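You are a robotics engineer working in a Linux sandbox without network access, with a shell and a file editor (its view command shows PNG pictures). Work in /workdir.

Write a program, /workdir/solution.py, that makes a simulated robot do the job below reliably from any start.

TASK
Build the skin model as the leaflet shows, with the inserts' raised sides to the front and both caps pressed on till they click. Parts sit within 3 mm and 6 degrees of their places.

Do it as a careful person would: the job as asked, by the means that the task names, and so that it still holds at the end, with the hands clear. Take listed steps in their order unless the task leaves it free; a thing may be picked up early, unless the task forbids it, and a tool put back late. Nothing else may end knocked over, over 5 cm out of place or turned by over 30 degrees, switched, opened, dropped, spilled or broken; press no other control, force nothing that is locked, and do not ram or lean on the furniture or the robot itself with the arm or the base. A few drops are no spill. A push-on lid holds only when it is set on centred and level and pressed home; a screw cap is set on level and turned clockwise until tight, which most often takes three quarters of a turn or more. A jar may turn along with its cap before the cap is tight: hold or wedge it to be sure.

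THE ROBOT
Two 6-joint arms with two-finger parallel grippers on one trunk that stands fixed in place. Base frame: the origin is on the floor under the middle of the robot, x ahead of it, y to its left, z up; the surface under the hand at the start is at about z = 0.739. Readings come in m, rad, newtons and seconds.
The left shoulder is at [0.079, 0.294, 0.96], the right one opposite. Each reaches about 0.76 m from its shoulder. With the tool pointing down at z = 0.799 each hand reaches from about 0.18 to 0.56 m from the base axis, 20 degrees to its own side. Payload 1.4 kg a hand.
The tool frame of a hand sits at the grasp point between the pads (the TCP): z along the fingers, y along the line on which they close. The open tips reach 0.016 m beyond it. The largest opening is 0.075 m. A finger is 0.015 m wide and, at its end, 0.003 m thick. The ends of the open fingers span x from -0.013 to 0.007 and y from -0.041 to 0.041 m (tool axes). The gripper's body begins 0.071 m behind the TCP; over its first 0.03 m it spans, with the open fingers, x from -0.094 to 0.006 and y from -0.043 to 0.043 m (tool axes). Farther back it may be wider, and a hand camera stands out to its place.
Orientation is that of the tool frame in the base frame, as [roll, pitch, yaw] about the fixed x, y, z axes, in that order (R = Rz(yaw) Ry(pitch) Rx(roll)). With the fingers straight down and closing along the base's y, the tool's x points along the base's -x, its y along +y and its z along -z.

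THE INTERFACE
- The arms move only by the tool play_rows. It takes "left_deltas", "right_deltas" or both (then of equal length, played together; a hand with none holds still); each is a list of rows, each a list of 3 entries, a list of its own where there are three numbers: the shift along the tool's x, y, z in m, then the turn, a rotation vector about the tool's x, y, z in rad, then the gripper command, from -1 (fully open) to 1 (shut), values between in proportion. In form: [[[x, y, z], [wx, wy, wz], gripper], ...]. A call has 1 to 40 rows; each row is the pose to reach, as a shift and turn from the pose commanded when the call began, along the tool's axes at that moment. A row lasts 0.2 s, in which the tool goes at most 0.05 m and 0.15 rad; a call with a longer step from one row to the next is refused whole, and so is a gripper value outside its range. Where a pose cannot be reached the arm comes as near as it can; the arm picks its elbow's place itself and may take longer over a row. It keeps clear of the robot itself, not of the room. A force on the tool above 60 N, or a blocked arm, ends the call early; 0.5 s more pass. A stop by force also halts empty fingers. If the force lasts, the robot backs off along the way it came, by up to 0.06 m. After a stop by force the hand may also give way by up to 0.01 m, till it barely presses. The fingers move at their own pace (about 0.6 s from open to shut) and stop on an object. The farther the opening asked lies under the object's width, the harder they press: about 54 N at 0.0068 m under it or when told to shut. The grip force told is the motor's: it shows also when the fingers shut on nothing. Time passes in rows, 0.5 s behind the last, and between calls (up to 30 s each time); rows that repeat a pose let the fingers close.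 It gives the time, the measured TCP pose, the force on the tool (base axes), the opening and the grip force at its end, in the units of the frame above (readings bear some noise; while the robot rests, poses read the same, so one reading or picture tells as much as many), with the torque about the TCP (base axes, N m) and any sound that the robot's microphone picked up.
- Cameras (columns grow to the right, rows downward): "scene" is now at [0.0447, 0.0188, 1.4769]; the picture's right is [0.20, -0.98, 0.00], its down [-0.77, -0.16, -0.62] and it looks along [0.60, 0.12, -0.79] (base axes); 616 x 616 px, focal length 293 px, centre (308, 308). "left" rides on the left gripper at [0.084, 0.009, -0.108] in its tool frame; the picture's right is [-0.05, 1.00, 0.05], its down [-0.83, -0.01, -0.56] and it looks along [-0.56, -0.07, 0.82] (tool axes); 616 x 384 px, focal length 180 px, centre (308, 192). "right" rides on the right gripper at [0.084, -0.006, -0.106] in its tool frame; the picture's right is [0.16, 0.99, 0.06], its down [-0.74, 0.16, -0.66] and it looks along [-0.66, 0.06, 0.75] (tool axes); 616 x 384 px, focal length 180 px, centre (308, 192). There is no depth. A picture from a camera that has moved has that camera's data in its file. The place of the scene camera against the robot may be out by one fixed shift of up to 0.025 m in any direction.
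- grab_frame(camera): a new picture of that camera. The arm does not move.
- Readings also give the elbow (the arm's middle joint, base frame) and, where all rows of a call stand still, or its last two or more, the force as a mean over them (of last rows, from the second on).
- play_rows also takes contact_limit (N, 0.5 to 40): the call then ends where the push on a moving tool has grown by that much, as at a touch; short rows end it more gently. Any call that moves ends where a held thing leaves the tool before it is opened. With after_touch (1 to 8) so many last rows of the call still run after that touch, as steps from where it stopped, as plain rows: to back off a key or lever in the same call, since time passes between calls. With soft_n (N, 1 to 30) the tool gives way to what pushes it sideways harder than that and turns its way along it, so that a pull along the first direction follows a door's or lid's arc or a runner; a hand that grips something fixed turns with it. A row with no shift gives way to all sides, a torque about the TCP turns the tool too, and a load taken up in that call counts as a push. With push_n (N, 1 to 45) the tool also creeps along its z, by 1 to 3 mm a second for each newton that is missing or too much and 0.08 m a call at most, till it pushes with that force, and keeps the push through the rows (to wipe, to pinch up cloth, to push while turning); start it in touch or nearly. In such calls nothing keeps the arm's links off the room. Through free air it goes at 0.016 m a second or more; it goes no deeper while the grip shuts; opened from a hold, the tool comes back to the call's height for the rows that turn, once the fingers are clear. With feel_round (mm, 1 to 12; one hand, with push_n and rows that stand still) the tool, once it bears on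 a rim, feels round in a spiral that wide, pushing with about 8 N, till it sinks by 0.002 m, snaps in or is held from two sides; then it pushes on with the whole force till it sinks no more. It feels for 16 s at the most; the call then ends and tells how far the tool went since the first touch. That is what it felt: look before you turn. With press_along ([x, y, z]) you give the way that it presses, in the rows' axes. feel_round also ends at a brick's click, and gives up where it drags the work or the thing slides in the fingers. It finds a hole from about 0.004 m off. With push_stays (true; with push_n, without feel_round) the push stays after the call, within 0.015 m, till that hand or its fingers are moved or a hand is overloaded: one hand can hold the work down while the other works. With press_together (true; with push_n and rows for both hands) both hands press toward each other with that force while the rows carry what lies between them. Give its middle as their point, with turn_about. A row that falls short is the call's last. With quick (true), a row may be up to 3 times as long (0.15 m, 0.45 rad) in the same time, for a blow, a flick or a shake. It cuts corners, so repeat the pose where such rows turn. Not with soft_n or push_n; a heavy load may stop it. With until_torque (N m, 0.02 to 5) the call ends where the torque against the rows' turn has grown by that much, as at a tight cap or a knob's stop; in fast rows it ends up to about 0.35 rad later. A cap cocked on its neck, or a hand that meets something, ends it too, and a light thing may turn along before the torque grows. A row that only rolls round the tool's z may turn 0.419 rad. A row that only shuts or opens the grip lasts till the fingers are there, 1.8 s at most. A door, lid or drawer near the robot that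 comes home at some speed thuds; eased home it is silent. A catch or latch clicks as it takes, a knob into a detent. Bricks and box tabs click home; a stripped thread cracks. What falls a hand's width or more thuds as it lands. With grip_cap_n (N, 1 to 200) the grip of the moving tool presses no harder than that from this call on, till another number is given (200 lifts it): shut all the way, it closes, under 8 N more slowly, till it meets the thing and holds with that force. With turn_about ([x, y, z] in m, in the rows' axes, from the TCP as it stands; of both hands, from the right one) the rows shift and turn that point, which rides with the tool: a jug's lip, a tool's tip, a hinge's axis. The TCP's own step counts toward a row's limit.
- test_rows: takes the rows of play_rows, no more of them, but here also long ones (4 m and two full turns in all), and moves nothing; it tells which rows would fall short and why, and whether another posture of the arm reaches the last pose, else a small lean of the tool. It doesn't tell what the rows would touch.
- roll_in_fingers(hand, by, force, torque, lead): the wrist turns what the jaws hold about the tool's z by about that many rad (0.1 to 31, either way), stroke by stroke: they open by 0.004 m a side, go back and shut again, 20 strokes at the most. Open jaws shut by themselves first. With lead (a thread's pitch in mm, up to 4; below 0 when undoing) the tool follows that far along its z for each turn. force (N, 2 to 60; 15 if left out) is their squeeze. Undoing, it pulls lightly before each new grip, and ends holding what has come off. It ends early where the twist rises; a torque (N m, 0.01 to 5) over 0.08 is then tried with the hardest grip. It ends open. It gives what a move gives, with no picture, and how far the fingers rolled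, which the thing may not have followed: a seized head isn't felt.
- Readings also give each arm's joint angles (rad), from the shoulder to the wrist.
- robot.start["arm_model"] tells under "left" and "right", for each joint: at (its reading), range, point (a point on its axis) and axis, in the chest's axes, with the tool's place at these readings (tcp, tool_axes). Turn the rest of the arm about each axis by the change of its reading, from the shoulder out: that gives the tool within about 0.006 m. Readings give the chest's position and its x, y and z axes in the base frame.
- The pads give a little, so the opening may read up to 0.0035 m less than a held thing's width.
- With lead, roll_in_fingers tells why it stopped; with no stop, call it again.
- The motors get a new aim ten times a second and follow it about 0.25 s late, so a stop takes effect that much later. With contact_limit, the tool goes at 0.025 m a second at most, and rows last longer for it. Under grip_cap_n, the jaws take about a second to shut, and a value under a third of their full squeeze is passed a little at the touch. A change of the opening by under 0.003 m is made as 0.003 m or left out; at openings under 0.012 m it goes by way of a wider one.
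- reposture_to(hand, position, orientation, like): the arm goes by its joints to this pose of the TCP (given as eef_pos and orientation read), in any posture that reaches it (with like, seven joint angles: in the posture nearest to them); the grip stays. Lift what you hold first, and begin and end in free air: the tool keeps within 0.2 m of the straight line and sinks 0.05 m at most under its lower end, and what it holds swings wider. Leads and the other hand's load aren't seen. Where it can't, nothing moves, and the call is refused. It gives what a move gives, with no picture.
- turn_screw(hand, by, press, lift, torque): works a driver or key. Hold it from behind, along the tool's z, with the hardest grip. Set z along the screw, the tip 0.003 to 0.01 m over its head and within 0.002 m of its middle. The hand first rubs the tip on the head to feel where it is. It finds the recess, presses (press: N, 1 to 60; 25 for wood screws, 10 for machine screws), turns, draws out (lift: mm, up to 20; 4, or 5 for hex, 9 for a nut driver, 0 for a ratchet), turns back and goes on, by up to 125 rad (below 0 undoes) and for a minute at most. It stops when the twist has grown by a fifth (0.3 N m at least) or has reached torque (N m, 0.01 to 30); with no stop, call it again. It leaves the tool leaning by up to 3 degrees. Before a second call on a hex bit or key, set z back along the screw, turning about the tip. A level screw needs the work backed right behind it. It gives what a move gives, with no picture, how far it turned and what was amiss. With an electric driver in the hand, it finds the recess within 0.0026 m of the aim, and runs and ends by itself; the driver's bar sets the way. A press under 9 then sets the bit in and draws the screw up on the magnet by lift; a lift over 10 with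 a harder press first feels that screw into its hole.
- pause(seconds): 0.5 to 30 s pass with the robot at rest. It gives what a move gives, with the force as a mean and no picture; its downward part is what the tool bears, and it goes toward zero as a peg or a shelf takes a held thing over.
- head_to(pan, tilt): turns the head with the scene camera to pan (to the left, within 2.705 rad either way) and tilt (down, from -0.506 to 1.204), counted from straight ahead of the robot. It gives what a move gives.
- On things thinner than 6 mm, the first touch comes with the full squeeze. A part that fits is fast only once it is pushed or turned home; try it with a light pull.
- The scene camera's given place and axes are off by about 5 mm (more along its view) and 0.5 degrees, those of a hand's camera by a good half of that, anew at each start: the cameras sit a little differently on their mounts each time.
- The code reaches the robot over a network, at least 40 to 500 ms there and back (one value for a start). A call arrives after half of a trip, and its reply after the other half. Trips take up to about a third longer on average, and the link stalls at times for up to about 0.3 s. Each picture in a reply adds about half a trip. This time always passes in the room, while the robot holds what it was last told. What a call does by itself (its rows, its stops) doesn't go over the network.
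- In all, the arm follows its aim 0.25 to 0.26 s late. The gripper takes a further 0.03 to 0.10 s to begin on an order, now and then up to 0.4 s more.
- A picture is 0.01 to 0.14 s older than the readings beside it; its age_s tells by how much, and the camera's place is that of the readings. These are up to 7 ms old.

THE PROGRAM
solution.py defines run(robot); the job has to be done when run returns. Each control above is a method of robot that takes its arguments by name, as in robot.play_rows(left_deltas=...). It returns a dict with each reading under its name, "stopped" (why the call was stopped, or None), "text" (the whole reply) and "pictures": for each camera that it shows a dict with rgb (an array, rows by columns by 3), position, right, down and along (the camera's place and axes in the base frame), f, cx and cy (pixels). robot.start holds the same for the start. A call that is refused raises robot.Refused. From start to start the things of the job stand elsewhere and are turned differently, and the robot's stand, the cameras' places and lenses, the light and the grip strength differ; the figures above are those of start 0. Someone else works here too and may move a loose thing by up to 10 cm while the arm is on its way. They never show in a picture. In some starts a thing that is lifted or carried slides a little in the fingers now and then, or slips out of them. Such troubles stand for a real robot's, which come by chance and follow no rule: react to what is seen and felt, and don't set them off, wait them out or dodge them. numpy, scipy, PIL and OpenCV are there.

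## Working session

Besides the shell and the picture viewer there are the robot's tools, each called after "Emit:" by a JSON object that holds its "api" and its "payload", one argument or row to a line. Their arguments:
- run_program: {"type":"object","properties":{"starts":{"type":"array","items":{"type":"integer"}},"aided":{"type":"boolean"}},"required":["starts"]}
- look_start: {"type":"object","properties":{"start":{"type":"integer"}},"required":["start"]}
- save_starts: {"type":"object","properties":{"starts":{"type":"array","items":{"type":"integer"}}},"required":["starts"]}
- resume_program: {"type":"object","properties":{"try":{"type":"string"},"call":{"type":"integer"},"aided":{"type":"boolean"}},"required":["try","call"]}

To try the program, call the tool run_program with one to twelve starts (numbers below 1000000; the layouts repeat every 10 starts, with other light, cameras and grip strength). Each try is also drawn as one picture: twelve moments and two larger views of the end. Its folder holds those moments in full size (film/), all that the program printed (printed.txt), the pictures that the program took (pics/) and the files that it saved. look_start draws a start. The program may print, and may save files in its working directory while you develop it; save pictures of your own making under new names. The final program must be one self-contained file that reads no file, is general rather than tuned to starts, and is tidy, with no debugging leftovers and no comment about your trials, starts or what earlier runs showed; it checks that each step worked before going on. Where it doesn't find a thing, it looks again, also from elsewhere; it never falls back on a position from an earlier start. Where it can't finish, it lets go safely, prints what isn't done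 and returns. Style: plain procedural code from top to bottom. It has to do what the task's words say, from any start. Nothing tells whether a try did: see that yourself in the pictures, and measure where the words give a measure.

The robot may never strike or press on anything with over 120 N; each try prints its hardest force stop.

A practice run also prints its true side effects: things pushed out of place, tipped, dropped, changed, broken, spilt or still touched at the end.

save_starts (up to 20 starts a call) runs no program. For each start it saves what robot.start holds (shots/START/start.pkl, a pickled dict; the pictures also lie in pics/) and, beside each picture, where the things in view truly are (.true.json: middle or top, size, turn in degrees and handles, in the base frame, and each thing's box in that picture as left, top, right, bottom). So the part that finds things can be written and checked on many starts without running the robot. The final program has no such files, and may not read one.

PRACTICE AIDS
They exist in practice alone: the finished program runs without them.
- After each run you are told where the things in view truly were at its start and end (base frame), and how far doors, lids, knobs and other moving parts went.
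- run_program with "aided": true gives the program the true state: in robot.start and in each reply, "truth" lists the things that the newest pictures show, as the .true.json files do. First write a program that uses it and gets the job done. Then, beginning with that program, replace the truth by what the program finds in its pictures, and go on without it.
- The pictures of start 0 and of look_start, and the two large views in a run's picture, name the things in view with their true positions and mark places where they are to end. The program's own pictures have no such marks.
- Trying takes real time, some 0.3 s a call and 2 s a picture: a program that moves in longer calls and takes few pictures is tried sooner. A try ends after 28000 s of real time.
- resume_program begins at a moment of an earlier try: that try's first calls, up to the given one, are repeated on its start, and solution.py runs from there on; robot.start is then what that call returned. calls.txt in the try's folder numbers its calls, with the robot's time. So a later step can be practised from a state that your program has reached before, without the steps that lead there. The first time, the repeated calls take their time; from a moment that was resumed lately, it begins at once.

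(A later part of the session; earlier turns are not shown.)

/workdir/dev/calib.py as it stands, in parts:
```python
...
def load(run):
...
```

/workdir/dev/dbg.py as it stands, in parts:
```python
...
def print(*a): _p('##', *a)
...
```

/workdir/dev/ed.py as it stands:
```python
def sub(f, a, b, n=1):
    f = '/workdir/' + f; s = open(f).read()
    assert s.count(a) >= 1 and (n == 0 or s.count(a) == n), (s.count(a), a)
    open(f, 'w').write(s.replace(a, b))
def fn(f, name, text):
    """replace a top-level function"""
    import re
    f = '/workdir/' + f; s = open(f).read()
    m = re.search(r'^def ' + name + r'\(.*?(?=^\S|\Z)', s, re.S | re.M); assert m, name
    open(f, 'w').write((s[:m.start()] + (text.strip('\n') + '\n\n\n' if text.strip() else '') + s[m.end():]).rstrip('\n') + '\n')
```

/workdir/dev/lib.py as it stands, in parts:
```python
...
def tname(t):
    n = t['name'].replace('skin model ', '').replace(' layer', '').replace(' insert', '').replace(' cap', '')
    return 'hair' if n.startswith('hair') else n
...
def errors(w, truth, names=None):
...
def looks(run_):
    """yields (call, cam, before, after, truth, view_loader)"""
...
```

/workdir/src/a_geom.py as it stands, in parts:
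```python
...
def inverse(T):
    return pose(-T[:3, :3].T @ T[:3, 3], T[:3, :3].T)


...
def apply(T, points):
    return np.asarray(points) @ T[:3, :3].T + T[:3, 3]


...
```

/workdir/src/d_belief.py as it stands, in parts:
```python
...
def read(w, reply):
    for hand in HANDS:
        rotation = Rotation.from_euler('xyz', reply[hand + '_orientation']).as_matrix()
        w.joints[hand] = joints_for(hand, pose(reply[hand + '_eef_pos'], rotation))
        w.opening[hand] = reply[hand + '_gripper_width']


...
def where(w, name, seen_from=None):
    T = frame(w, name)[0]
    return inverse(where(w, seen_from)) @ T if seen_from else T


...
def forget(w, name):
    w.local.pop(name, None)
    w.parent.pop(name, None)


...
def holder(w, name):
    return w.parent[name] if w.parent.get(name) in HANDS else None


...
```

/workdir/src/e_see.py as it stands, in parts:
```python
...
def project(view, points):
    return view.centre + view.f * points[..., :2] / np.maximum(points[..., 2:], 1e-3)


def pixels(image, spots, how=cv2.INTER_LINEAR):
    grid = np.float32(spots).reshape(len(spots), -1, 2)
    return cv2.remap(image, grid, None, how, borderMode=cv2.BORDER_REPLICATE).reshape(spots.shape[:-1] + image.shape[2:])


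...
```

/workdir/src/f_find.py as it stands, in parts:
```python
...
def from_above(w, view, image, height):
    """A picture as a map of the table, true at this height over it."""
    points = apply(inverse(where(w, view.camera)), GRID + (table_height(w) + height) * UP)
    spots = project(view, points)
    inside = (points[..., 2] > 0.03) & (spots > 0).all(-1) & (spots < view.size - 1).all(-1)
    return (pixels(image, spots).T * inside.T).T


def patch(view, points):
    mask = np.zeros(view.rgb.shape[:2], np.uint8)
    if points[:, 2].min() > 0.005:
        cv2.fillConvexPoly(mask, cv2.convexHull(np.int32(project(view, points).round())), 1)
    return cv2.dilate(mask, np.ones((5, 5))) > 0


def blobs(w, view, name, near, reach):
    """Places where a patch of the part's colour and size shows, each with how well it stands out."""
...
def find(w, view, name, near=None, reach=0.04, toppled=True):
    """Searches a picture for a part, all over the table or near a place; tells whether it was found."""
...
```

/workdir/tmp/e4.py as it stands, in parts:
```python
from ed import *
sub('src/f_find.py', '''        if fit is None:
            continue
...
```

Emit:
{"api": "run_program", "payload": {
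  "starts": [50,51,52,53,54,55,56,57,58,59],
  "aided": true
}}

```text
start 50: the program ran to its end; ended at 659 s after 247 calls; force stops 0; side effects: none; picture: runs/023_start50/film.png
truly, at the start (base frame, m): skin model stand middle [0.517, 0.113, 0.803], turned -83.0 degrees; muscle layer middle [0.471, 0.369, 0.752], turned -90.0 degrees; fat layer middle [0.555, 0.368, 0.757], turned -92.0 degrees; dermis layer middle [0.64, 0.367, 0.763], turned -90.0 degrees; epidermis layer middle [0.625, -0.178, 0.75], turned -91.0 degrees; hair follicle insert middle [0.54, -0.104, 0.782], turned -86.0 degrees; oil gland insert middle [0.461, -0.254, 0.761], turned -93.0 degrees; sweat gland insert middle [0.461, -0.154, 0.761], turned -93.0 degrees; hair follicle insert middle [0.541, -0.253, 0.782], turned -91.0 degrees; nerve ending insert middle [0.461, -0.205, 0.761], turned -92.0 degrees; mole cap middle [0.54, -0.154, 0.751], turned -90.0 degrees; pimple cap middle [0.541, -0.204, 0.751], turned -90.0 degrees; blue plug middle [0.42, -0.415, 0.745], turned 82.0 degrees; blue plug middle [0.421, -0.389, 0.745], turned 83.0 degrees; yellow plug middle [0.445, -0.432, 0.745], turned -71.0 degrees; yellow plug middle [0.447, -0.373, 0.745], turned 84.0 degrees
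truly, at the end (base frame, m): skin model stand middle [0.366, 0.028, 0.803], turned -66.0 degrees; muscle layer middle [0.365, 0.027, 0.767], turned -66.0 degrees; fat layer middle [0.366, 0.028, 0.79], turned -66.0 degrees; dermis layer middle [0.64, 0.367, 0.763], turned -90.0 degrees; epidermis layer middle [0.626, -0.18, 0.75], turned -91.0 degrees; hair follicle insert middle [0.54, -0.106, 0.782], turned -86.0 degrees; oil gland insert middle [0.463, -0.257, 0.761], turned -93.0 degrees; sweat gland insert middle [0.462, -0.157, 0.761], turned -92.0 degrees; hair follicle insert middle [0.542, -0.256, 0.782], turned -90.0 degrees; nerve ending insert middle [0.462, -0.207, 0.761], turned -91.0 degrees; mole cap middle [0.541, -0.156, 0.751], turned -89.0 degrees; pimple cap middle [0.542, -0.206, 0.751], turned -89.0 degrees; blue plug middle [0.42, -0.415, 0.745], turned 82.0 degrees; blue plug middle [0.421, -0.389, 0.745], turned 83.0 degrees; yellow plug middle [0.445, -0.432, 0.745], turned -71.0 degrees; red plug middle [0.469, -0.448, 0.745], turned -79.0 degrees
truly, parts that move: ring light dimmer dial turns from 0 (shut) to 180 (open) degrees: 0 at the start, 0 to 0 on the way, 0 at the end
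MB 379 cpu 23 looks 59 ['234 right arm did not get where it was s', '236 right arm did not get where it was s', '238 right arm did not get where it was s', '240 right arm did not get where it was s', '242 right arm did not get where it was s', '244 right arm did not get where it was s', '246 right arm did not get where it was s', '247 ## Not fitted: dermis, nerve ending,']

start 51: the program ran to its end; ended at 862 s after 348 calls; force stops 0; side effects: none; picture: runs/023_start51/film.png
truly, at the start (base frame, m): skin model stand middle [0.557, 0.004, 0.81], turned -101.0 degrees; muscle layer middle [0.49, 0.319, 0.759], turned -86.0 degrees; fat layer middle [0.573, 0.323, 0.765], turned -88.0 degrees; dermis layer middle [0.656, 0.327, 0.771], turned -87.0 degrees; epidermis layer middle [0.633, -0.25, 0.757], turned -92.0 degrees; hair follicle insert middle [0.55, -0.17, 0.79], turned -87.0 degrees; oil gland insert middle [0.471, -0.329, 0.769], turned -94.0 degrees; sweat gland insert middle [0.472, -0.222, 0.769], turned -93.0 degrees; hair follicle insert middle [0.549, -0.329, 0.79], turned -91.0 degrees; nerve ending insert middle [0.471, -0.276, 0.769], turned -92.0 degrees; mole cap middle [0.55, -0.223, 0.758], turned -90.0 degrees; pimple cap middle [0.549, -0.276, 0.758], turned -90.0 degrees; blue plug middle [0.428, -0.503, 0.753], turned 82.0 degrees; blue plug middle [0.429, -0.477, 0.753], turned 84.0 degrees; yellow plug middle [0.453, -0.519, 0.753], turned -71.0 degrees; yellow plug middle [0.454, -0.461, 0.753], turned 84.0 degrees
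truly, at the end (base frame, m): skin model stand middle [0.342, 0.017, 0.81], turned -90.0 degrees; muscle layer middle [0.341, 0.017, 0.774], turned -90.0 degrees; fat layer middle [0.342, 0.017, 0.797], turned -91.0 degrees; dermis layer middle [0.342, 0.018, 0.831], turned -91.0 degrees; epidermis layer middle [0.342, 0.017, 0.858], turned -91.0 degrees; hair follicle insert middle [0.328, 0.075, 0.854], turned -91.0 degrees; oil gland insert middle [0.327, 0.046, 0.833], turned -91.0 degrees; sweat gland insert middle [0.327, 0.018, 0.833], turned -91.0 degrees; hair follicle insert middle [0.326, -0.011, 0.854], turned -91.0 degrees; nerve ending insert middle [0.326, -0.039, 0.833], turned -91.0 degrees; mole cap middle [0.354, 0.059, 0.872], turned -50.0 degrees; pimple cap middle [0.353, -0.026, 0.872], turned -49.0 degrees; blue plug middle [0.428, -0.503, 0.753], turned 82.0 degrees; blue plug middle [0.429, -0.477, 0.753], turned 84.0 degrees; yellow plug middle [0.453, -0.519, 0.753], turned -71.0 degrees; yellow plug middle [0.454, -0.461, 0.753], turned 84.0 degrees
truly, parts that move: ring light dimmer dial turns from 0 (shut) to 180 (open) degrees: 180 at the start, 180 to 180 on the way, 180 at the end
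MB 356 cpu 34 looks 115 ['46 muscle slipped out of the fingers.', '348 ## The skin model is built.']

start 52: the program ran to its end; ended at 704 s after 323 calls; force stops 0; side effects: none; picture: runs/023_start52/film.png
truly, at the start (base frame, m): skin model stand middle [0.472, 0.072, 0.798], turned -103.0 degrees; muscle layer middle [0.465, 0.352, 0.748], turned -82.0 degrees; fat layer middle [0.548, 0.361, 0.753], turned -84.0 degrees; dermis layer middle [0.631, 0.371, 0.759], turned -83.0 degrees; epidermis layer middle [0.592, -0.225, 0.746], turned -97.0 degrees; hair follicle insert middle [0.516, -0.142, 0.778], turned -92.0 degrees; oil gland insert middle [0.423, -0.283, 0.757], turned -99.0 degrees; sweat gland insert middle [0.433, -0.183, 0.757], turned -99.0 degrees; hair follicle insert middle [0.501, -0.291, 0.778], turned -97.0 degrees; nerve ending insert middle [0.428, -0.233, 0.757], turned -98.0 degrees; mole cap middle [0.511, -0.191, 0.747], turned -96.0 degrees; pimple cap middle [0.506, -0.241, 0.747], turned -96.0 degrees; blue plug middle [0.392, -0.446, 0.742], turned 82.0 degrees; blue plug middle [0.393, -0.42, 0.742], turned 83.0 degrees; yellow plug middle [0.416, -0.464, 0.742], turned -73.0 degrees; yellow plug middle [0.419, -0.406, 0.742], turned 84.0 degrees
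truly, at the end (base frame, m): skin model stand middle [0.35, 0.057, 0.798], turned -91.0 degrees; muscle layer middle [0.349, 0.057, 0.763], turned -90.0 degrees; fat layer middle [0.35, 0.057, 0.785], turned -91.0 degrees; dermis layer middle [0.349, 0.058, 0.82], turned -91.0 degrees; epidermis layer middle [0.349, 0.057, 0.846], turned -91.0 degrees; hair follicle insert middle [0.336, 0.115, 0.842], turned -92.0 degrees; oil gland insert middle [0.335, 0.086, 0.821], turned -94.0 degrees; sweat gland insert middle [0.334, 0.058, 0.821], turned -91.0 degrees; hair follicle insert middle [0.333, 0.029, 0.842], turned -92.0 degrees; nerve ending insert middle [0.333, 0.001, 0.821], turned -91.0 degrees; mole cap middle [0.361, 0.099, 0.861], turned -55.0 degrees; pimple cap middle [0.36, 0.014, 0.861], turned -58.0 degrees; blue plug middle [0.392, -0.446, 0.742], turned 82.0 degrees; blue plug middle [0.393, -0.42, 0.742], turned 83.0 degrees; yellow plug middle [0.416, -0.464, 0.742], turned -73.0 degrees; red plug middle [0.44, -0.481, 0.742], turned -87.0 degrees
MB 379 cpu 33 looks 116 ['323 ## The skin model is built.']

start 53: the program ran to its end; ended at 779 s after 384 calls; force stops 0; side effects: none; picture: runs/023_start53/film.png
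truly, at the start (base frame, m): skin model stand middle [0.486, 0.006, 0.805], turned -101.0 degrees; muscle layer middle [0.5, 0.316, 0.753], turned -81.0 degrees; fat layer middle [0.582, 0.328, 0.759], turned -83.0 degrees; dermis layer middle [0.663, 0.34, 0.765], turned -81.0 degrees; epidermis layer middle [0.617, -0.264, 0.751], turned -94.0 degrees; hair follicle insert middle [0.537, -0.187, 0.784], turned -89.0 degrees; oil gland insert middle [0.455, -0.334, 0.762], turned -95.0 degrees; sweat gland insert middle [0.458, -0.233, 0.762], turned -95.0 degrees; hair follicle insert middle [0.532, -0.336, 0.784], turned -93.0 degrees; nerve ending insert middle [0.456, -0.284, 0.762], turned -94.0 degrees; mole cap middle [0.536, -0.236, 0.752], turned -92.0 degrees; pimple cap middle [0.534, -0.287, 0.752], turned -92.0 degrees; insert tray middle [0.535, -0.261, 0.746], turned -92.0 degrees; red plug middle [0.458, -0.434, 0.747], turned -81.0 degrees; green plug middle [0.484, -0.42, 0.747], turned -89.0 degrees; yellow plug middle [0.432, -0.449, 0.747], turned 82.0 degrees
truly, at the end (base frame, m): skin model stand middle [0.345, 0.0, 0.805], turned -86.0 degrees; muscle layer middle [0.345, -0.001, 0.769], turned -86.0 degrees; fat layer middle [0.346, 0.0, 0.792], turned -86.0 degrees; dermis layer middle [0.345, 0.001, 0.828], turned -86.0 degrees; epidermis layer middle [0.345, 0.0, 0.855], turned -86.0 degrees; hair follicle insert middle [0.326, 0.058, 0.851], turned -86.0 degrees; oil gland insert middle [0.327, 0.029, 0.829], turned -86.0 degrees; sweat gland insert middle [0.33, 0.0, 0.829], turned -86.0 degrees; hair follicle insert middle [0.331, -0.029, 0.851], turned -86.0 degrees; nerve ending insert middle [0.334, -0.059, 0.829],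 turned -86.0 degrees; mole cap middle [0.354, 0.045, 0.87], turned -50.0 degrees; pimple cap middle [0.36, -0.043, 0.87], turned -50.0 degrees; blue plug middle [0.405, -0.489, 0.747], turned 80.0 degrees; blue plug middle [0.406, -0.463, 0.747], turned 81.0 degrees; yellow plug middle [0.429, -0.507, 0.747], turned -72.0 degrees; yellow plug middle [0.432, -0.449, 0.747], turned 82.0 degrees
MB 358 cpu 39 looks 137 ['384 ## The skin model is built.']

start 54: the program ran to its end; ended at 695 s after 340 calls; force stops 0; side effects: none; picture: runs/023_start54/film.png
truly, at the start (base frame, m): skin model stand middle [0.414, 0.107, 0.811], turned -65.0 degrees; muscle layer middle [0.388, 0.42, 0.759], turned -93.0 degrees; fat layer middle [0.471, 0.414, 0.765], turned -95.0 degrees; dermis layer middle [0.554, 0.408, 0.771], turned -93.0 degrees; epidermis layer middle [0.604, -0.149, 0.757], turned -78.0 degrees; hair follicle insert middle [0.506, -0.093, 0.79], turned -73.0 degrees; oil gland insert middle [0.465, -0.26, 0.769], turned -80.0 degrees; sweat gland insert middle [0.441, -0.161, 0.769], turned -80.0 degrees; hair follicle insert middle [0.541, -0.242, 0.79], turned -78.0 degrees; nerve ending insert middle [0.453, -0.211, 0.769], turned -79.0 degrees; mole cap middle [0.517, -0.143, 0.758], turned -77.0 degrees; pimple cap middle [0.529, -0.193, 0.758], turned -77.0 degrees; blue plug middle [0.446, -0.425, 0.753], turned 88.0 degrees; blue plug middle [0.443, -0.399, 0.753], turned 57.0 degrees; yellow plug middle [0.473, -0.438, 0.753], turned -55.0 degrees; yellow plug middle [0.466, -0.38, 0.753], turned 90.0 degrees
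truly, at the end (base frame, m): skin model stand middle [0.34, 0.064, 0.811], turned -91.0 degrees; muscle layer middle [0.34, 0.063, 0.775], turned -91.0 degrees; fat layer middle [0.341, 0.064, 0.798], turned -91.0 degrees; dermis layer middle [0.339, 0.064, 0.833], turned -91.0 degrees; epidermis layer middle [0.339, 0.064, 0.86], turned -91.0 degrees; hair follicle insert middle [0.323, 0.035, 0.856], turned -91.0 degrees; oil gland insert middle [0.325, 0.094, 0.835], turned -93.0 degrees; sweat gland insert middle [0.324, 0.065, 0.835], turned -91.0 degrees; hair follicle insert middle [0.325, 0.124, 0.856], turned -92.0 degrees; nerve ending insert middle [0.322, 0.007, 0.835], turned -92.0 degrees; mole cap middle [0.353, 0.107, 0.876], turned -41.0 degrees; pimple cap middle [0.351, 0.02, 0.876], turned -39.0 degrees; blue plug middle [0.446, -0.425, 0.753], turned 88.0 degrees; blue plug middle [0.443, -0.399, 0.753], turned 57.0 degrees; yellow plug middle [0.473, -0.438, 0.753], turned -55.0 degrees; layer tray middle [0.471, 0.414, 0.752], turned -94.0 degrees
MB 374 cpu 33 looks 116 ['340 ## The skin model is built.']

start 55: the program ran to its end; ended at 847 s after 407 calls; force stops 0; side effects: none; picture: runs/023_start55/film.png
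truly, at the start (base frame, m): skin model stand middle [0.482, 0.072, 0.813], turned -114.0 degrees; muscle layer middle [0.494, 0.387, 0.761], turned -99.0 degrees; fat layer middle [0.572, 0.372, 0.767], turned -101.0 degrees; dermis layer middle [0.651, 0.358, 0.773], turned -100.0 degrees; epidermis layer middle [0.581, -0.212, 0.759], turned -100.0 degrees; hair follicle insert middle [0.514, -0.122, 0.793], turned -95.0 degrees; oil gland insert middle [0.415, -0.266, 0.771], turned -102.0 degrees; sweat gland insert middle [0.432, -0.162, 0.771], turned -102.0 degrees; hair follicle insert middle [0.49, -0.278, 0.793], turned -100.0 degrees; nerve ending insert middle [0.423, -0.215, 0.771], turned -101.0 degrees; mole cap middle [0.506, -0.174, 0.76], turned -99.0 degrees; pimple cap middle [0.498, -0.226, 0.76], turned -99.0 degrees; blue plug middle [0.365, -0.426, 0.755], turned 77.0 degrees; blue plug middle [0.369, -0.4, 0.755], turned 79.0 degrees; yellow plug middle [0.389, -0.445, 0.755], turned -73.0 degrees; red plug middle [0.412, -0.464, 0.755], turned -88.0 degrees
truly, at the end (base frame, m): skin model stand middle [0.319, 0.027, 0.813], turned -89.0 degrees; muscle layer middle [0.318, 0.027, 0.777], turned -89.0 degrees; fat layer middle [0.319, 0.027, 0.8], turned -89.0 degrees; dermis layer middle [0.318, 0.027, 0.836], turned -90.0 degrees; epidermis layer middle [0.318, 0.027, 0.863], turned -89.0 degrees; hair follicle insert middle [0.302, -0.002, 0.859], turned -90.0 degrees; oil gland insert middle [0.303, 0.057, 0.837], turned -91.0 degrees; sweat gland insert middle [0.302, 0.027, 0.837], turned -90.0 degrees; hair follicle insert middle [0.303, 0.086, 0.859], turned -90.0 degrees; nerve ending insert middle [0.303, -0.031,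 0.837], turned -90.0 degrees; mole cap middle [0.33, 0.071, 0.878], turned -61.0 degrees; pimple cap middle [0.331, -0.017, 0.878], turned -62.0 degrees; blue plug middle [0.365, -0.426, 0.755], turned 77.0 degrees; yellow plug middle [0.389, -0.445, 0.755], turned -73.0 degrees; blue plug middle [0.369, -0.4, 0.755], turned 79.0 degrees; red plug middle [0.412, -0.464, 0.755], turned -88.0 degrees
MB 374 cpu 40 looks 136 ['407 ## The skin model is built.']

start 56: the program ran to its end; ended at 717 s after 336 calls; force stops 0; side effects: none; picture: runs/023_start56/film.png
truly, at the start (base frame, m): skin model stand middle [0.468, 0.135, 0.803], turned -82.0 degrees; muscle layer middle [0.425, 0.409, 0.754], turned -80.0 degrees; fat layer middle [0.506, 0.422, 0.759], turned -82.0 degrees; dermis layer middle [0.587, 0.436, 0.765], turned -80.0 degrees; epidermis layer middle [0.619, -0.151, 0.752], turned -88.0 degrees; hair follicle insert middle [0.531, -0.077, 0.783], turned -83.0 degrees; oil gland insert middle [0.464, -0.24, 0.763], turned -90.0 degrees; sweat gland insert middle [0.457, -0.134, 0.763], turned -89.0 degrees; hair follicle insert middle [0.542, -0.235, 0.783], turned -87.0 degrees; nerve ending insert middle [0.461, -0.188, 0.763], turned -88.0 degrees; mole cap middle [0.535, -0.129, 0.753], turned -86.0 degrees; pimple cap middle [0.538, -0.183, 0.753], turned -86.0 degrees; blue plug middle [0.457, -0.401, 0.748], turned 89.0 degrees; blue plug middle [0.454, -0.375, 0.748], turned 91.0 degrees; yellow plug middle [0.483, -0.415, 0.748], turned -65.0 degrees; yellow plug middle [0.478, -0.357, 0.748], turned 92.0 degrees
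truly, at the end (base frame, m): skin model stand middle [0.33, 0.018, 0.803], turned -91.0 degrees; muscle layer middle [0.331, 0.019, 0.768], turned -91.0 degrees; fat layer middle [0.331, 0.019, 0.791], turned -91.0 degrees; dermis layer middle [0.33, 0.019, 0.824], turned -91.0 degrees; epidermis layer middle [0.329, 0.019, 0.85], turned -91.0 degrees; hair follicle insert middle [0.315, -0.008, 0.846], turned -91.0 degrees; oil gland insert middle [0.316, 0.047, 0.826], turned -91.0 degrees; sweat gland insert middle [0.315, 0.02, 0.826], turned -91.0 degrees; hair follicle insert middle [0.315, 0.074, 0.846], turned -91.0 degrees; nerve ending insert middle [0.314, -0.037, 0.826], turned -90.0 degrees; mole cap middle [0.342, 0.06, 0.865], turned -54.0 degrees; pimple cap middle [0.341, -0.023, 0.865], turned -48.0 degrees; blue plug middle [0.457, -0.401, 0.748], turned 89.0 degrees; blue plug middle [0.454, -0.375, 0.748], turned 91.0 degrees; layer tray middle [0.506, 0.422, 0.747], turned -81.0 degrees; yellow plug middle [0.483, -0.415, 0.748], turned -65.0 degrees
MB 370 cpu 36 looks 117 ['336 ## The skin model is built.']

start 57: the program ran to its end; ended at 773 s after 386 calls; force stops 0; side effects: none; picture: runs/023_start57/film.png
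truly, at the start (base frame, m): skin model stand middle [0.478, 0.12, 0.799], turned -117.0 degrees; muscle layer middle [0.437, 0.399, 0.747], turned -93.0 degrees; fat layer middle [0.518, 0.393, 0.753], turned -95.0 degrees; dermis layer middle [0.599, 0.388, 0.759], turned -93.0 degrees; epidermis layer middle [0.577, -0.178, 0.745], turned -93.0 degrees; hair follicle insert middle [0.498, -0.1, 0.778], turned -88.0 degrees; oil gland insert middle [0.417, -0.249, 0.757], turned -95.0 degrees; sweat gland insert middle [0.42, -0.148, 0.757], turned -95.0 degrees; hair follicle insert middle [0.494, -0.251, 0.778], turned -93.0 degrees; nerve ending insert middle [0.419, -0.199, 0.757], turned -94.0 degrees; mole cap middle [0.497, -0.15, 0.746], turned -92.0 degrees; pimple cap middle [0.495, -0.201, 0.746], turned -92.0 degrees; blue plug middle [0.375, -0.406, 0.741], turned -77.0 degrees; blue plug middle [0.376, -0.38, 0.741], turned -82.0 degrees; yellow plug middle [0.4, -0.423, 0.741], turned -69.0 degrees; yellow plug middle [0.402, -0.365, 0.741], turned 66.0 degrees
truly, at the end (base frame, m): skin model stand middle [0.349, 0.077, 0.799], turned -89.0 degrees; muscle layer middle [0.348, 0.078, 0.763], turned -90.0 degrees; fat layer middle [0.349, 0.078, 0.786], turned -89.0 degrees; dermis layer middle [0.349, 0.078, 0.821], turned -89.0 degrees; epidermis layer middle [0.349, 0.078, 0.848], turned -89.0 degrees; hair follicle insert middle [0.334, 0.048, 0.844], turned -89.0 degrees; sweat gland insert middle [0.333, 0.078, 0.823], turned -90.0 degrees; hair follicle insert middle [0.332, 0.136, 0.844], turned -89.0 degrees; nerve ending insert middle [0.335, 0.02, 0.823], turned -89.0 degrees; mole cap middle [0.36, 0.121, 0.863], turned -55.0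 degrees; pimple cap middle [0.361, 0.034, 0.863], turned -57.0 degrees; blue plug middle [0.375, -0.406, 0.741], turned -77.0 degrees; yellow plug middle [0.4, -0.423, 0.741], turned -69.0 degrees; blue plug middle [0.376, -0.38, 0.741], turned -82.0 degrees; red plug middle [0.425, -0.44, 0.741], turned -86.0 degrees; green plug middle [0.449, -0.456, 0.741], turned -73.0 degrees
MB 349 cpu 38 looks 128 ['386 ## The skin model is built.']

start 58: the program ran to its end; ended at 803 s after 386 calls; force stops 0; side effects: none; picture: runs/023_start58/film.png
truly, at the start (base frame, m): skin model stand middle [0.514, 0.04, 0.799], turned -88.0 degrees; muscle layer middle [0.512, 0.312, 0.749], turned -93.0 degrees; fat layer middle [0.593, 0.306, 0.755], turned -95.0 degrees; dermis layer middle [0.675, 0.301, 0.76], turned -93.0 degrees; epidermis layer middle [0.666, -0.272, 0.747], turned -94.0 degrees; hair follicle insert middle [0.588, -0.193, 0.779], turned -89.0 degrees; oil gland insert middle [0.504, -0.338, 0.758], turned -96.0 degrees; sweat gland insert middle [0.509, -0.239, 0.758], turned -96.0 degrees; hair follicle insert middle [0.581, -0.342, 0.779], turned -94.0 degrees; nerve ending insert middle [0.506, -0.289, 0.758], turned -95.0 degrees; mole cap middle [0.586, -0.243, 0.748], turned -93.0 degrees; pimple cap middle [0.583, -0.293, 0.748], turned -93.0 degrees; blue plug middle [0.469, -0.489, 0.743], turned 82.0 degrees; blue plug middle [0.469, -0.515, 0.743], turned 81.0 degrees; yellow plug middle [0.495, -0.473, 0.743], turned 83.0 degrees; yellow plug middle [0.494, -0.532, 0.743], turned -65.0 degrees
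truly, at the end (base frame, m): skin model stand middle [0.335, 0.026, 0.799], turned -90.0 degrees; muscle layer middle [0.335, 0.025, 0.764], turned -89.0 degrees; fat layer middle [0.335, 0.026, 0.786], turned -90.0 degrees; dermis layer middle [0.334, 0.026, 0.82], turned -90.0 degrees; epidermis layer middle [0.335, 0.026, 0.846], turned -90.0 degrees; hair follicle insert middle [0.319, 0.082, 0.842], turned -90.0 degrees; oil gland insert middle [0.319, 0.054, 0.822], turned -90.0 degrees; sweat gland insert middle [0.319, 0.026, 0.822], turned -90.0 degrees; hair follicle insert middle [0.32, -0.002, 0.842], turned -90.0 degrees; nerve ending insert middle [0.319, -0.03, 0.822], turned -90.0 degrees; mole cap middle [0.346, 0.068, 0.861], turned -34.0 degrees; pimple cap middle [0.346, -0.016, 0.861], turned -35.0 degrees; blue plug middle [0.469, -0.515, 0.743], turned 81.0 degrees; blue plug middle [0.469, -0.489, 0.743], turned 82.0 degrees; yellow plug middle [0.494, -0.532, 0.743], turned -65.0 degrees; yellow plug middle [0.495, -0.473, 0.743], turned 83.0 degrees
truly, parts that move: ring light dimmer dial turns from 0 (shut) to 180 (open) degrees: 180 at the start, 180 to 180 on the way, 180 at the end
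MB 350 cpu 36 looks 135 ['386 ## The skin model is built.']

start 59: the program ran to its end; ended at 835 s after 397 calls; force stops 0; side effects: none; picture: runs/023_start59/film.png
truly, at the start (base frame, m): skin model stand middle [0.479, 0.059, 0.793], turned -62.0 degrees; muscle layer middle [0.483, 0.336, 0.743], turned -84.0 degrees; fat layer middle [0.565, 0.343, 0.749], turned -86.0 degrees; dermis layer middle [0.647, 0.35, 0.755], turned -85.0 degrees; epidermis layer middle [0.642, -0.181, 0.742], turned -85.0 degrees; hair follicle insert middle [0.552, -0.113, 0.773], turned -80.0 degrees; oil gland insert middle [0.492, -0.275, 0.752], turned -87.0 degrees; sweat gland insert middle [0.481, -0.173, 0.752], turned -87.0 degrees; hair follicle insert middle [0.569, -0.266, 0.773], turned -85.0 degrees; nerve ending insert middle [0.487, -0.224, 0.752], turned -86.0 degrees; mole cap middle [0.558, -0.164, 0.742], turned -84.0 degrees; pimple cap middle [0.563, -0.216, 0.742], turned -84.0 degrees; blue plug middle [0.478, -0.437, 0.737], turned 86.0 degrees; blue plug middle [0.476, -0.411, 0.737], turned 87.0 degrees; yellow plug middle [0.504, -0.451, 0.737], turned -61.0 degrees; red plug middle [0.53, -0.465, 0.737], turned -69.0 degrees
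truly, at the end (base frame, m): skin model stand middle [0.342, 0.017, 0.793], turned -92.0 degrees; muscle layer middle [0.343, 0.018, 0.758], turned -92.0 degrees; fat layer middle [0.343, 0.018, 0.78], turned -92.0 degrees; dermis layer middle [0.342, 0.017, 0.814], turned -92.0 degrees; epidermis layer middle [0.342, 0.017, 0.84], turned -92.0 degrees; hair follicle insert middle [0.326, -0.01, 0.836], turned -91.0 degrees; oil gland insert middle [0.328, 0.046, 0.816], turned -92.0 degrees; sweat gland insert middle [0.327, 0.018, 0.816], turned -92.0 degrees; hair follicle insert middle [0.329, 0.073, 0.836], turned -92.0 degrees; nerve ending insert middle [0.325, -0.038, 0.816], turned -92.0 degrees; mole cap middle [0.355, 0.059, 0.855], turned -46.0 degrees; pimple cap middle [0.352, -0.025, 0.855], turned -8.0 degrees; blue plug middle [0.478, -0.437, 0.737], turned 86.0 degrees; blue plug middle [0.476, -0.411, 0.737], turned 87.0 degrees; yellow plug middle [0.504, -0.451, 0.737], turned -61.0 degrees; yellow plug middle [0.5, -0.393, 0.737], turned 88.0 degrees
MB 359 cpu 38 looks 137 ['397 ## The skin model is built.']
```

```bash
cd /workdir; grep -n "STEP\|##" runs/023_start50/trace.txt | head -8 | cut -c1-100; awk '/STEP dermis/{c++} c>=1' runs/023_start50/trace.txt | head -24 | sed 's/ \(derm\|fat\|musc\|epid\)+([^)]*)//g; s/  */ /g' | cut -c1-330; ./py - <<'EOF'
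exec(open('/workdir/dev/lib.py').read())
L = pickle.load(open('runs/023_start57/log.pkl', 'rb'))['looks']
print([(n, t['centre'], t['yaw'], t['tilt']) for n, c, b, a, tr in L for t in tr if tname(t) == 'oil gland'][-2:])
L = pickle.load(open('runs/023_start50/log.pkl', 'rb'))['looks']; last = None
for n, c, b, a, tr in L:
    for t in tr:
        if tname(t) == 'stand' and (t['centre'], t['yaw']) != last: last = t['centre'], t['yaw']; print(n, last, end=' ')
EOF
```

```text
24:   8 ==== STEP muscle t 28.0
158: 102 ==== STEP fat t 281.1
288: 194 ==== STEP dermis t 530.8
344: 224 ## Trying again: the right arm did not get where it was sent.
348: 226 ## Trying again: the right arm did not get where it was sent.
352: 228 ## Trying again: the right arm did not get where it was sent.
356: 230 ## Trying again: the right arm did not get where it was sent.
360: 232 ## Trying again: the right arm did not get where it was sent.
 194 ==== STEP dermis t 530.8
 194 bring_stand
 194 locate stand
 194 park right
 195 down r [ 249. -501. 994.] err [-1.4 -0.5 -1.8] 0.5 F [0. 1. 2.] 
 196 down l [381. 19. 841.] err [ 0.5 -0.5 2.5] 0.4 F [0. 0. 1.] 
 197 grip l 75 74.9
 198 look l stan+(1.00 0.99 1.5 x2 n157)
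 198 find stand False ([0.366, 0.027, 0.803], -66.0, 0)
 198 find stand False ([0.366, 0.027, 0.803], -66.0, 0)
 198 seek
 198 park left
 199 down l [251. 501. 994.] err [ 1.1 0.9 -2.1] 0.4 F [1. 0. 1.] 
 199 park right
 200 look s
 200 find stand False ([0.366, 0.028, 0.803], -66.0, 0)
 201 down l [631. 365. 919.] err [0.1 0.1 4.6] 0.4 F [ 0. -1. 1.] 
 202 look l
 202 find stand False ([0.366, 0.028, 0.803], -66.0, 0)
 203 down r [ 630. -236. 916.] err [-0.4 -0.6 0.8] 0.3 F [ 1. -0. 1.] 
 204 grip r 75 74.9
 205 look r
 205 find stand False ([0.366, 0.028, 0.803], -66.0, 0)
 206 down l [626. 42. 913.] err [ 0.1 -0.2 0. ] 0.4 F [ 0. -1. 2.] 
[(366, [0.333, 0.107, 0.823], -89.0, 0), (385, [0.333, 0.107, 0.823], -89.0, 0)]
4 ([0.517, 0.113, 0.803], -83.0) 21 ([0.365, 0.032, 0.82], -26.0) 29 ([0.376, 0.041, 0.803], -36.0) 45 ([0.366, 0.026, 0.819], -56.0) 53 ([0.364, 0.031, 0.803], -56.0) 69 ([0.356, 0.026, 0.819], -63.0) 77 ([0.36, 0.028, 0.803], -67.0) 116 ([0.356, 0.029, 0.817], -56.0) 125 ([0.364, 0.029, 0.803], -61.0) 139 ([0.348, 0.029, 0.819], -59.0) 147 ([0.364, 0.028, 0.803], -64.0) 161 ([0.347, 0.033, 0.818], -59.0) 169 ([0.366, 0.027, 0.803], -66.0) 200 ([0.366, 0.028, 0.803], -66.0) 
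```

```bash
cd /workdir && awk '$1>=14 && $1<=29' runs/023_start50/trace.txt | sed 's/ \(derm\|fat\|musc\|epid\)+([^)]*)//g; s/  */ /g' | cut -c1-130; awk '$1>=222 && $1<=226' runs/023_start50/trace.txt | sed 's/  */ /g' | cut -c1-420 | head -8; ./py - <<'EOF'
exec(open('/workdir/dev/lib.py').read())
for r in sorted(glob.glob('runs/02[123]*/log.pkl')):
    L = pickle.load(open(r, 'rb'))['looks']; o = []
    for n, c, b, a, tr in L[:40]:
        b = SimpleNamespace(**pickle.loads(b))
        if holder(b, 'stand'): o += [(c[0], t['yaw'], t['tilt']) for t in tr if tname(t) == 'stand']
    print(r[14:16], *o, end='; ')
EOF
./py dev/ov.py runs/023_start50 t/a.png 1 21 198
```

```text
 14 down l [515. 160. 822.] err [ 0.3 -0.1 -0.1] 0.2 F [ 1. -1. 1.] 
 15 grip l 0 5.3
 16 move l [505. 163. 824.] err [ -9.8 3.2 -22.8] 3.1 F [ 0. -2. -8.] 
 17 down l [494. 175. 826.] err [-21. 14.6 -24.5] 6.5 F [ 1. 1. -4.] 
 17 park right
 18 down r [ 251. -500. 995.] err [ 0.5 0.5 -0.8] 0.3 F [ 2. -1. 1.] 
 19 move l [329. 145. 850.] err [-9.1 4.6 -5.7] 2.9 F [ 3. -1. -10.] 
 19 put left stand
 20 down l [328. 62. 850.] err [-10.8 -3.4 4.3] 2.4 F [-4. 1. -0.] 
 21 look l stan-(0.29 0.39 1.5 x4 n343)
 22 down l [337. 75. 826.] err [-1.6 9.3 -2.4] 2.0 F [-3. 4. 1.] 
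 23 move l [337. 75. 826.] err [-1.4 9.3 4.6] 1.8 F [-6. 8. 10.] 
 24 move l [337. 76. 825.] err [-1.3 10.3 5.8] 1.9 F [-3. 7. 11.] 
 24 let_go left
 25 grip l 30 29.4
 26 move l [352. 61. 857.] err [0.3 1.4 0.7] 0.3 F [-1. -0. -2.] 
 26 locate stand
 26 park left
 27 down l [250. 501. 995.] err [-0.3 0.7 -0.9] 0.4 F [ 1. -0. 0.] 
 28 down r [352. 31. 902.] err [ 1.5 -0.5 4.7] 0.4 F [ 0. -1. 2.] 
 29 look r stan-(0.32 0.29 1.3 x4 n284)
 29 find stand True [369. 42. 749.] -36 0 ([0.376, 0.041, 0.803], -36.0, 0)
 29 park right
 222 look s epid+(0.88 0.99 0.4 x2 n153) derm+(0.87 0.98 0.8 x2 n241)
 222 find stand True [ 120. -272. 751.] 90 0 ([0.366, 0.028, 0.803], -66.0, 0)
 223 !! None ["right hand out of reach, approached as far as the arm can: row 18 (row 18: the arm would meet the robot's body; short by 0.008 m and 0.017 rad)"]
 224 ## Trying again: the right arm did not get where it was sent.
 224 bring_stand
 224 locate stand
 225 !! None ["right hand out of reach, approached as far as the arm can: row 3 (row 3: the arm would meet the robot's body; short by 0.006 m and 0.07 rad)"]
 226 ## Trying again: the right arm did not get where it was sent.
30 ('l', -82.0, 3); 31 ('r', -152.0, 11) ('r', -99.0, 3); 32 ('l', -88.0, 2); 35 ('l', -80.0, 1); 36 ('l', -75.0, 0); 37 ('l', -85.0, 3); 38 ('l', -88.0, 2); 40 ('l', -90.0, 2) ('r', -90.0, 1); 41 ('r', -112.0, 1); 42 ('l', -82.0, 1); 43 ('r', -107.0, 2); 44 ('l', -91.0, 2); 45 ('l', -82.0, 2); 46 ('l', -91.0, 1); 47 ('l', -87.0, 0); 48 ('l', -72.0, 2); 49 ('l', -75.0, 2); 50 ('l', -26.0, 11) ('l', -56.0, 9) ('l', -63.0, 10) ('l', -56.0, 9) ('l', -59.0, 10) ('l', -59.0, 9); 51 ('r', -92.0, 1); 52 ('l', -90.0, 2); 53 ('r', -132.0, 5) ('r', -106.0, 5); 54 ('l', -71.0, 4) ('l', -92.0, 2); 55 ('l', -82.0, 2); 56 ('l', -83.0, 2);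 57 ('l', -86.0, 2); 58 ('l', -75.0, 3); 59 ('l', -55.0, 8) ('l', -87.0, 2); 
```

View /workdir/t/a.png

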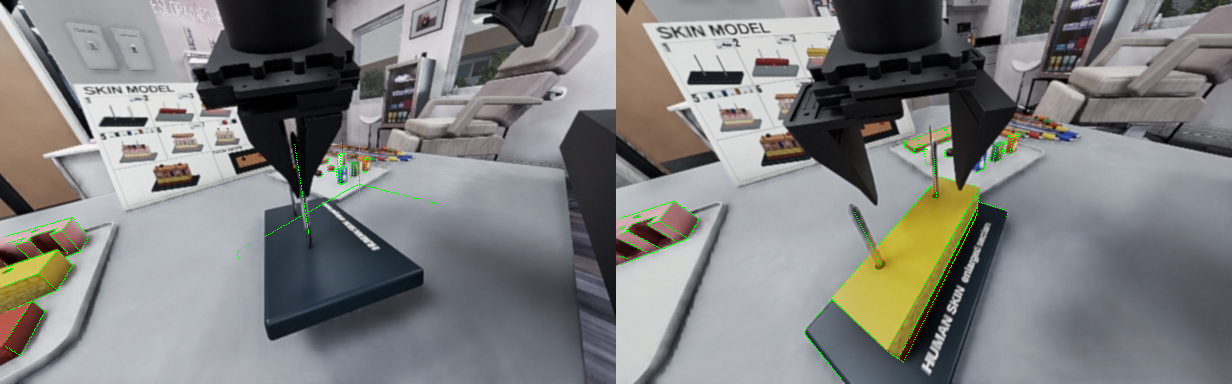

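```bash
cd /workdir && cat > dev/tstand.py <<'EOF'
exec(open('/workdir/dev/lib.py').read())
V = 'v' in sys.argv
_m = match
def match(w, v, n, *a, **k):
    r = _m(w, v, n, *a, **k)
    if V and n == 'stand' and r: print('     ', errors(w, truth, ['stand'])['stand'].round(), round(r.support, 2), round(float(r.colour), 2), round(r.surprise, 1))
    return r
for n, cam, b, w, truth, load in looks('runs/023_start50'):
    if n in (198, 200, 222):
        v = load(); forget(b, 'stand'); print(n, cam, [(p.round(3), round(float(m), 2)) for p, m in blobs(b, v, 'stand', None, 0)])
        print('  ', find(b, v, 'stand') and errors(b, truth, ['stand']))
        m = project(v, apply(inverse(where(b, v.camera)), np.array([[.33, .01, .76], [.34, .11, .76], [.4, -.06, .76]]))); print(pixels(v.hsv, m))
EOF
./py dev/tstand.py v
```

```text
198 left [(array([ 0.28, -0.54,  0.75]), 0.37), (array([ 0.23, -0.13,  0.75]), 0.33), (array([0.69, 0.04, 0.75]), 0.32)]
      [ -95. -564.    2. -114.    0.] 0.26 0.45 4.7
      [ -95. -564.    2.   66.    0.] 0.23 0.4 3.2
      [-117. -183.    2. -114.    0.] 0.24 0.53 3.6
      [-117. -183.    2.   66.    0.] 0.2 0.46 4.0
      [ 299.   -9.    2. -102.    0.] 0.44 0.13 3.8
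      [299.  -9.   2.  78.   0.] 0.8 0.14 3.7
   False
[[210.38   0.42   0.09]
 [213.42   0.11   0.34]
 [ 47.08   0.77   0.7 ]]
200 scene [(array([0.12, 0.36, 0.75]), 0.45), (array([ 0.12, -0.25,  0.75]), 0.4), (array([ 0.27, -0.6 ,  0.75]), 0.32)]
      [-249.  304.    2.  -18.    0.] 0.49 0.84 1.2
      [-249.  304.    2.  162.    0.] 0.48 0.93 1.5
      [-244. -300.    2.  -18.    0.] 0.39 1.0 1.2
      [-244. -300.    2.  162.    0.] 0.39 1.0 1.2
      [ -72. -658.    2. -102.    0.] 0.44 1.0 1.0
      [ -92. -637.    2. -114.    0.] 0.5 1.0 1.6
   False
[[225.25   0.24   0.06]
 [208.46   0.15   0.32]
 [168.12   0.26   0.12]]
222 scene [(array([0.12, 0.36, 0.75]), 0.45), (array([ 0.12, -0.25,  0.75]), 0.4), (array([ 0.27, -0.6 ,  0.75]), 0.32)]
      [-249.  306.    2.  -18.    0.] 0.45 0.9 1.2
      [-250.  325.    2.  -78.    0.] 0.38 0.7 0.4
      [-249. -306.    2.  150.    0.] 0.42 1.0 1.3
      [-249. -306.    2.  -30.    0.] 0.4 1.0 1.3
      [ -66. -655.    2. -102.    0.] 0.35 0.98 3.2
      [ -65. -661.    2.   78.    0.] 0.53 0.99 2.5
      [ -76. -686.    2.   74.    0.] 0.52 1.0 0.0
   {'stand': array([ -75.35, -687.48,    2.28,   73.56,    0.  ])}
[[221.     0.27   0.05]
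 [204.75   0.13   0.31]
 [153.24   0.26   0.13]]
```

```bash
cd /workdir && cat > dev/ttop.py <<'EOF'
exec(open('/workdir/dev/lib.py').read())
ims = []
for r in sorted(glob.glob('runs/023*')) + ['runs/008_start28'] + sorted(glob.glob('runs/022*'))[:7]:
    try:
        for n, cam, b, w, truth, load in looks(r):
            if cam == 'scene': break
    except Exception as e: print(r, e); continue
    v = load(); im = np.uint8(np.clip(from_above(w, v, v.rgb, 0), 0, 255)).copy(); m = table_top(w, v)
    cv2.drawContours(im, cv2.findContours(np.uint8(m), cv2.RETR_LIST, cv2.CHAIN_APPROX_NONE)[0], -1, (255, 0, 255), 3)
    ims.append(cv2.resize(im[::-1, ::-1, ::-1], None, fx=.5, fy=.5, interpolation=cv2.INTER_AREA))
ims += [ims[0] * 0] * (-len(ims) % 5); cv2.imwrite('t/a.png', np.vstack([np.hstack(ims[i:i + 5]) for i in range(0, len(ims), 5)]))
EOF
./py - <<'EOF'
from ed import *
sub('src/f_find.py', '''def patch(view, points):''', '''def bare_table(w, view):
    """A map of the spots that have the table's own pale colour."""
    _, s, v = cv2.split(from_above(w, view, view.hsv, 0))
    return (s < np.median(s) + 0.2) & (v > 0.5 * np.median(v))


def table_top(w, view):
    """A map of how far the table reaches."""
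    bare = cv2.morphologyEx(np.uint8(bare_table(w, view)), cv2.MORPH_OPEN, np.ones((15, 15)))
    rim = max(cv2.findContours(bare, cv2.RETR_EXTERNAL, cv2.CHAIN_APPROX_SIMPLE)[0], key=cv2.contourArea)
    return cv2.fillConvexPoly(np.zeros_like(bare), cv2.convexHull(rim), 1)


def patch(view, points):''')
EOF
./py dev/ttop.py
```

```text
runs/008_start28 list indices must be integers or slices, not str
```

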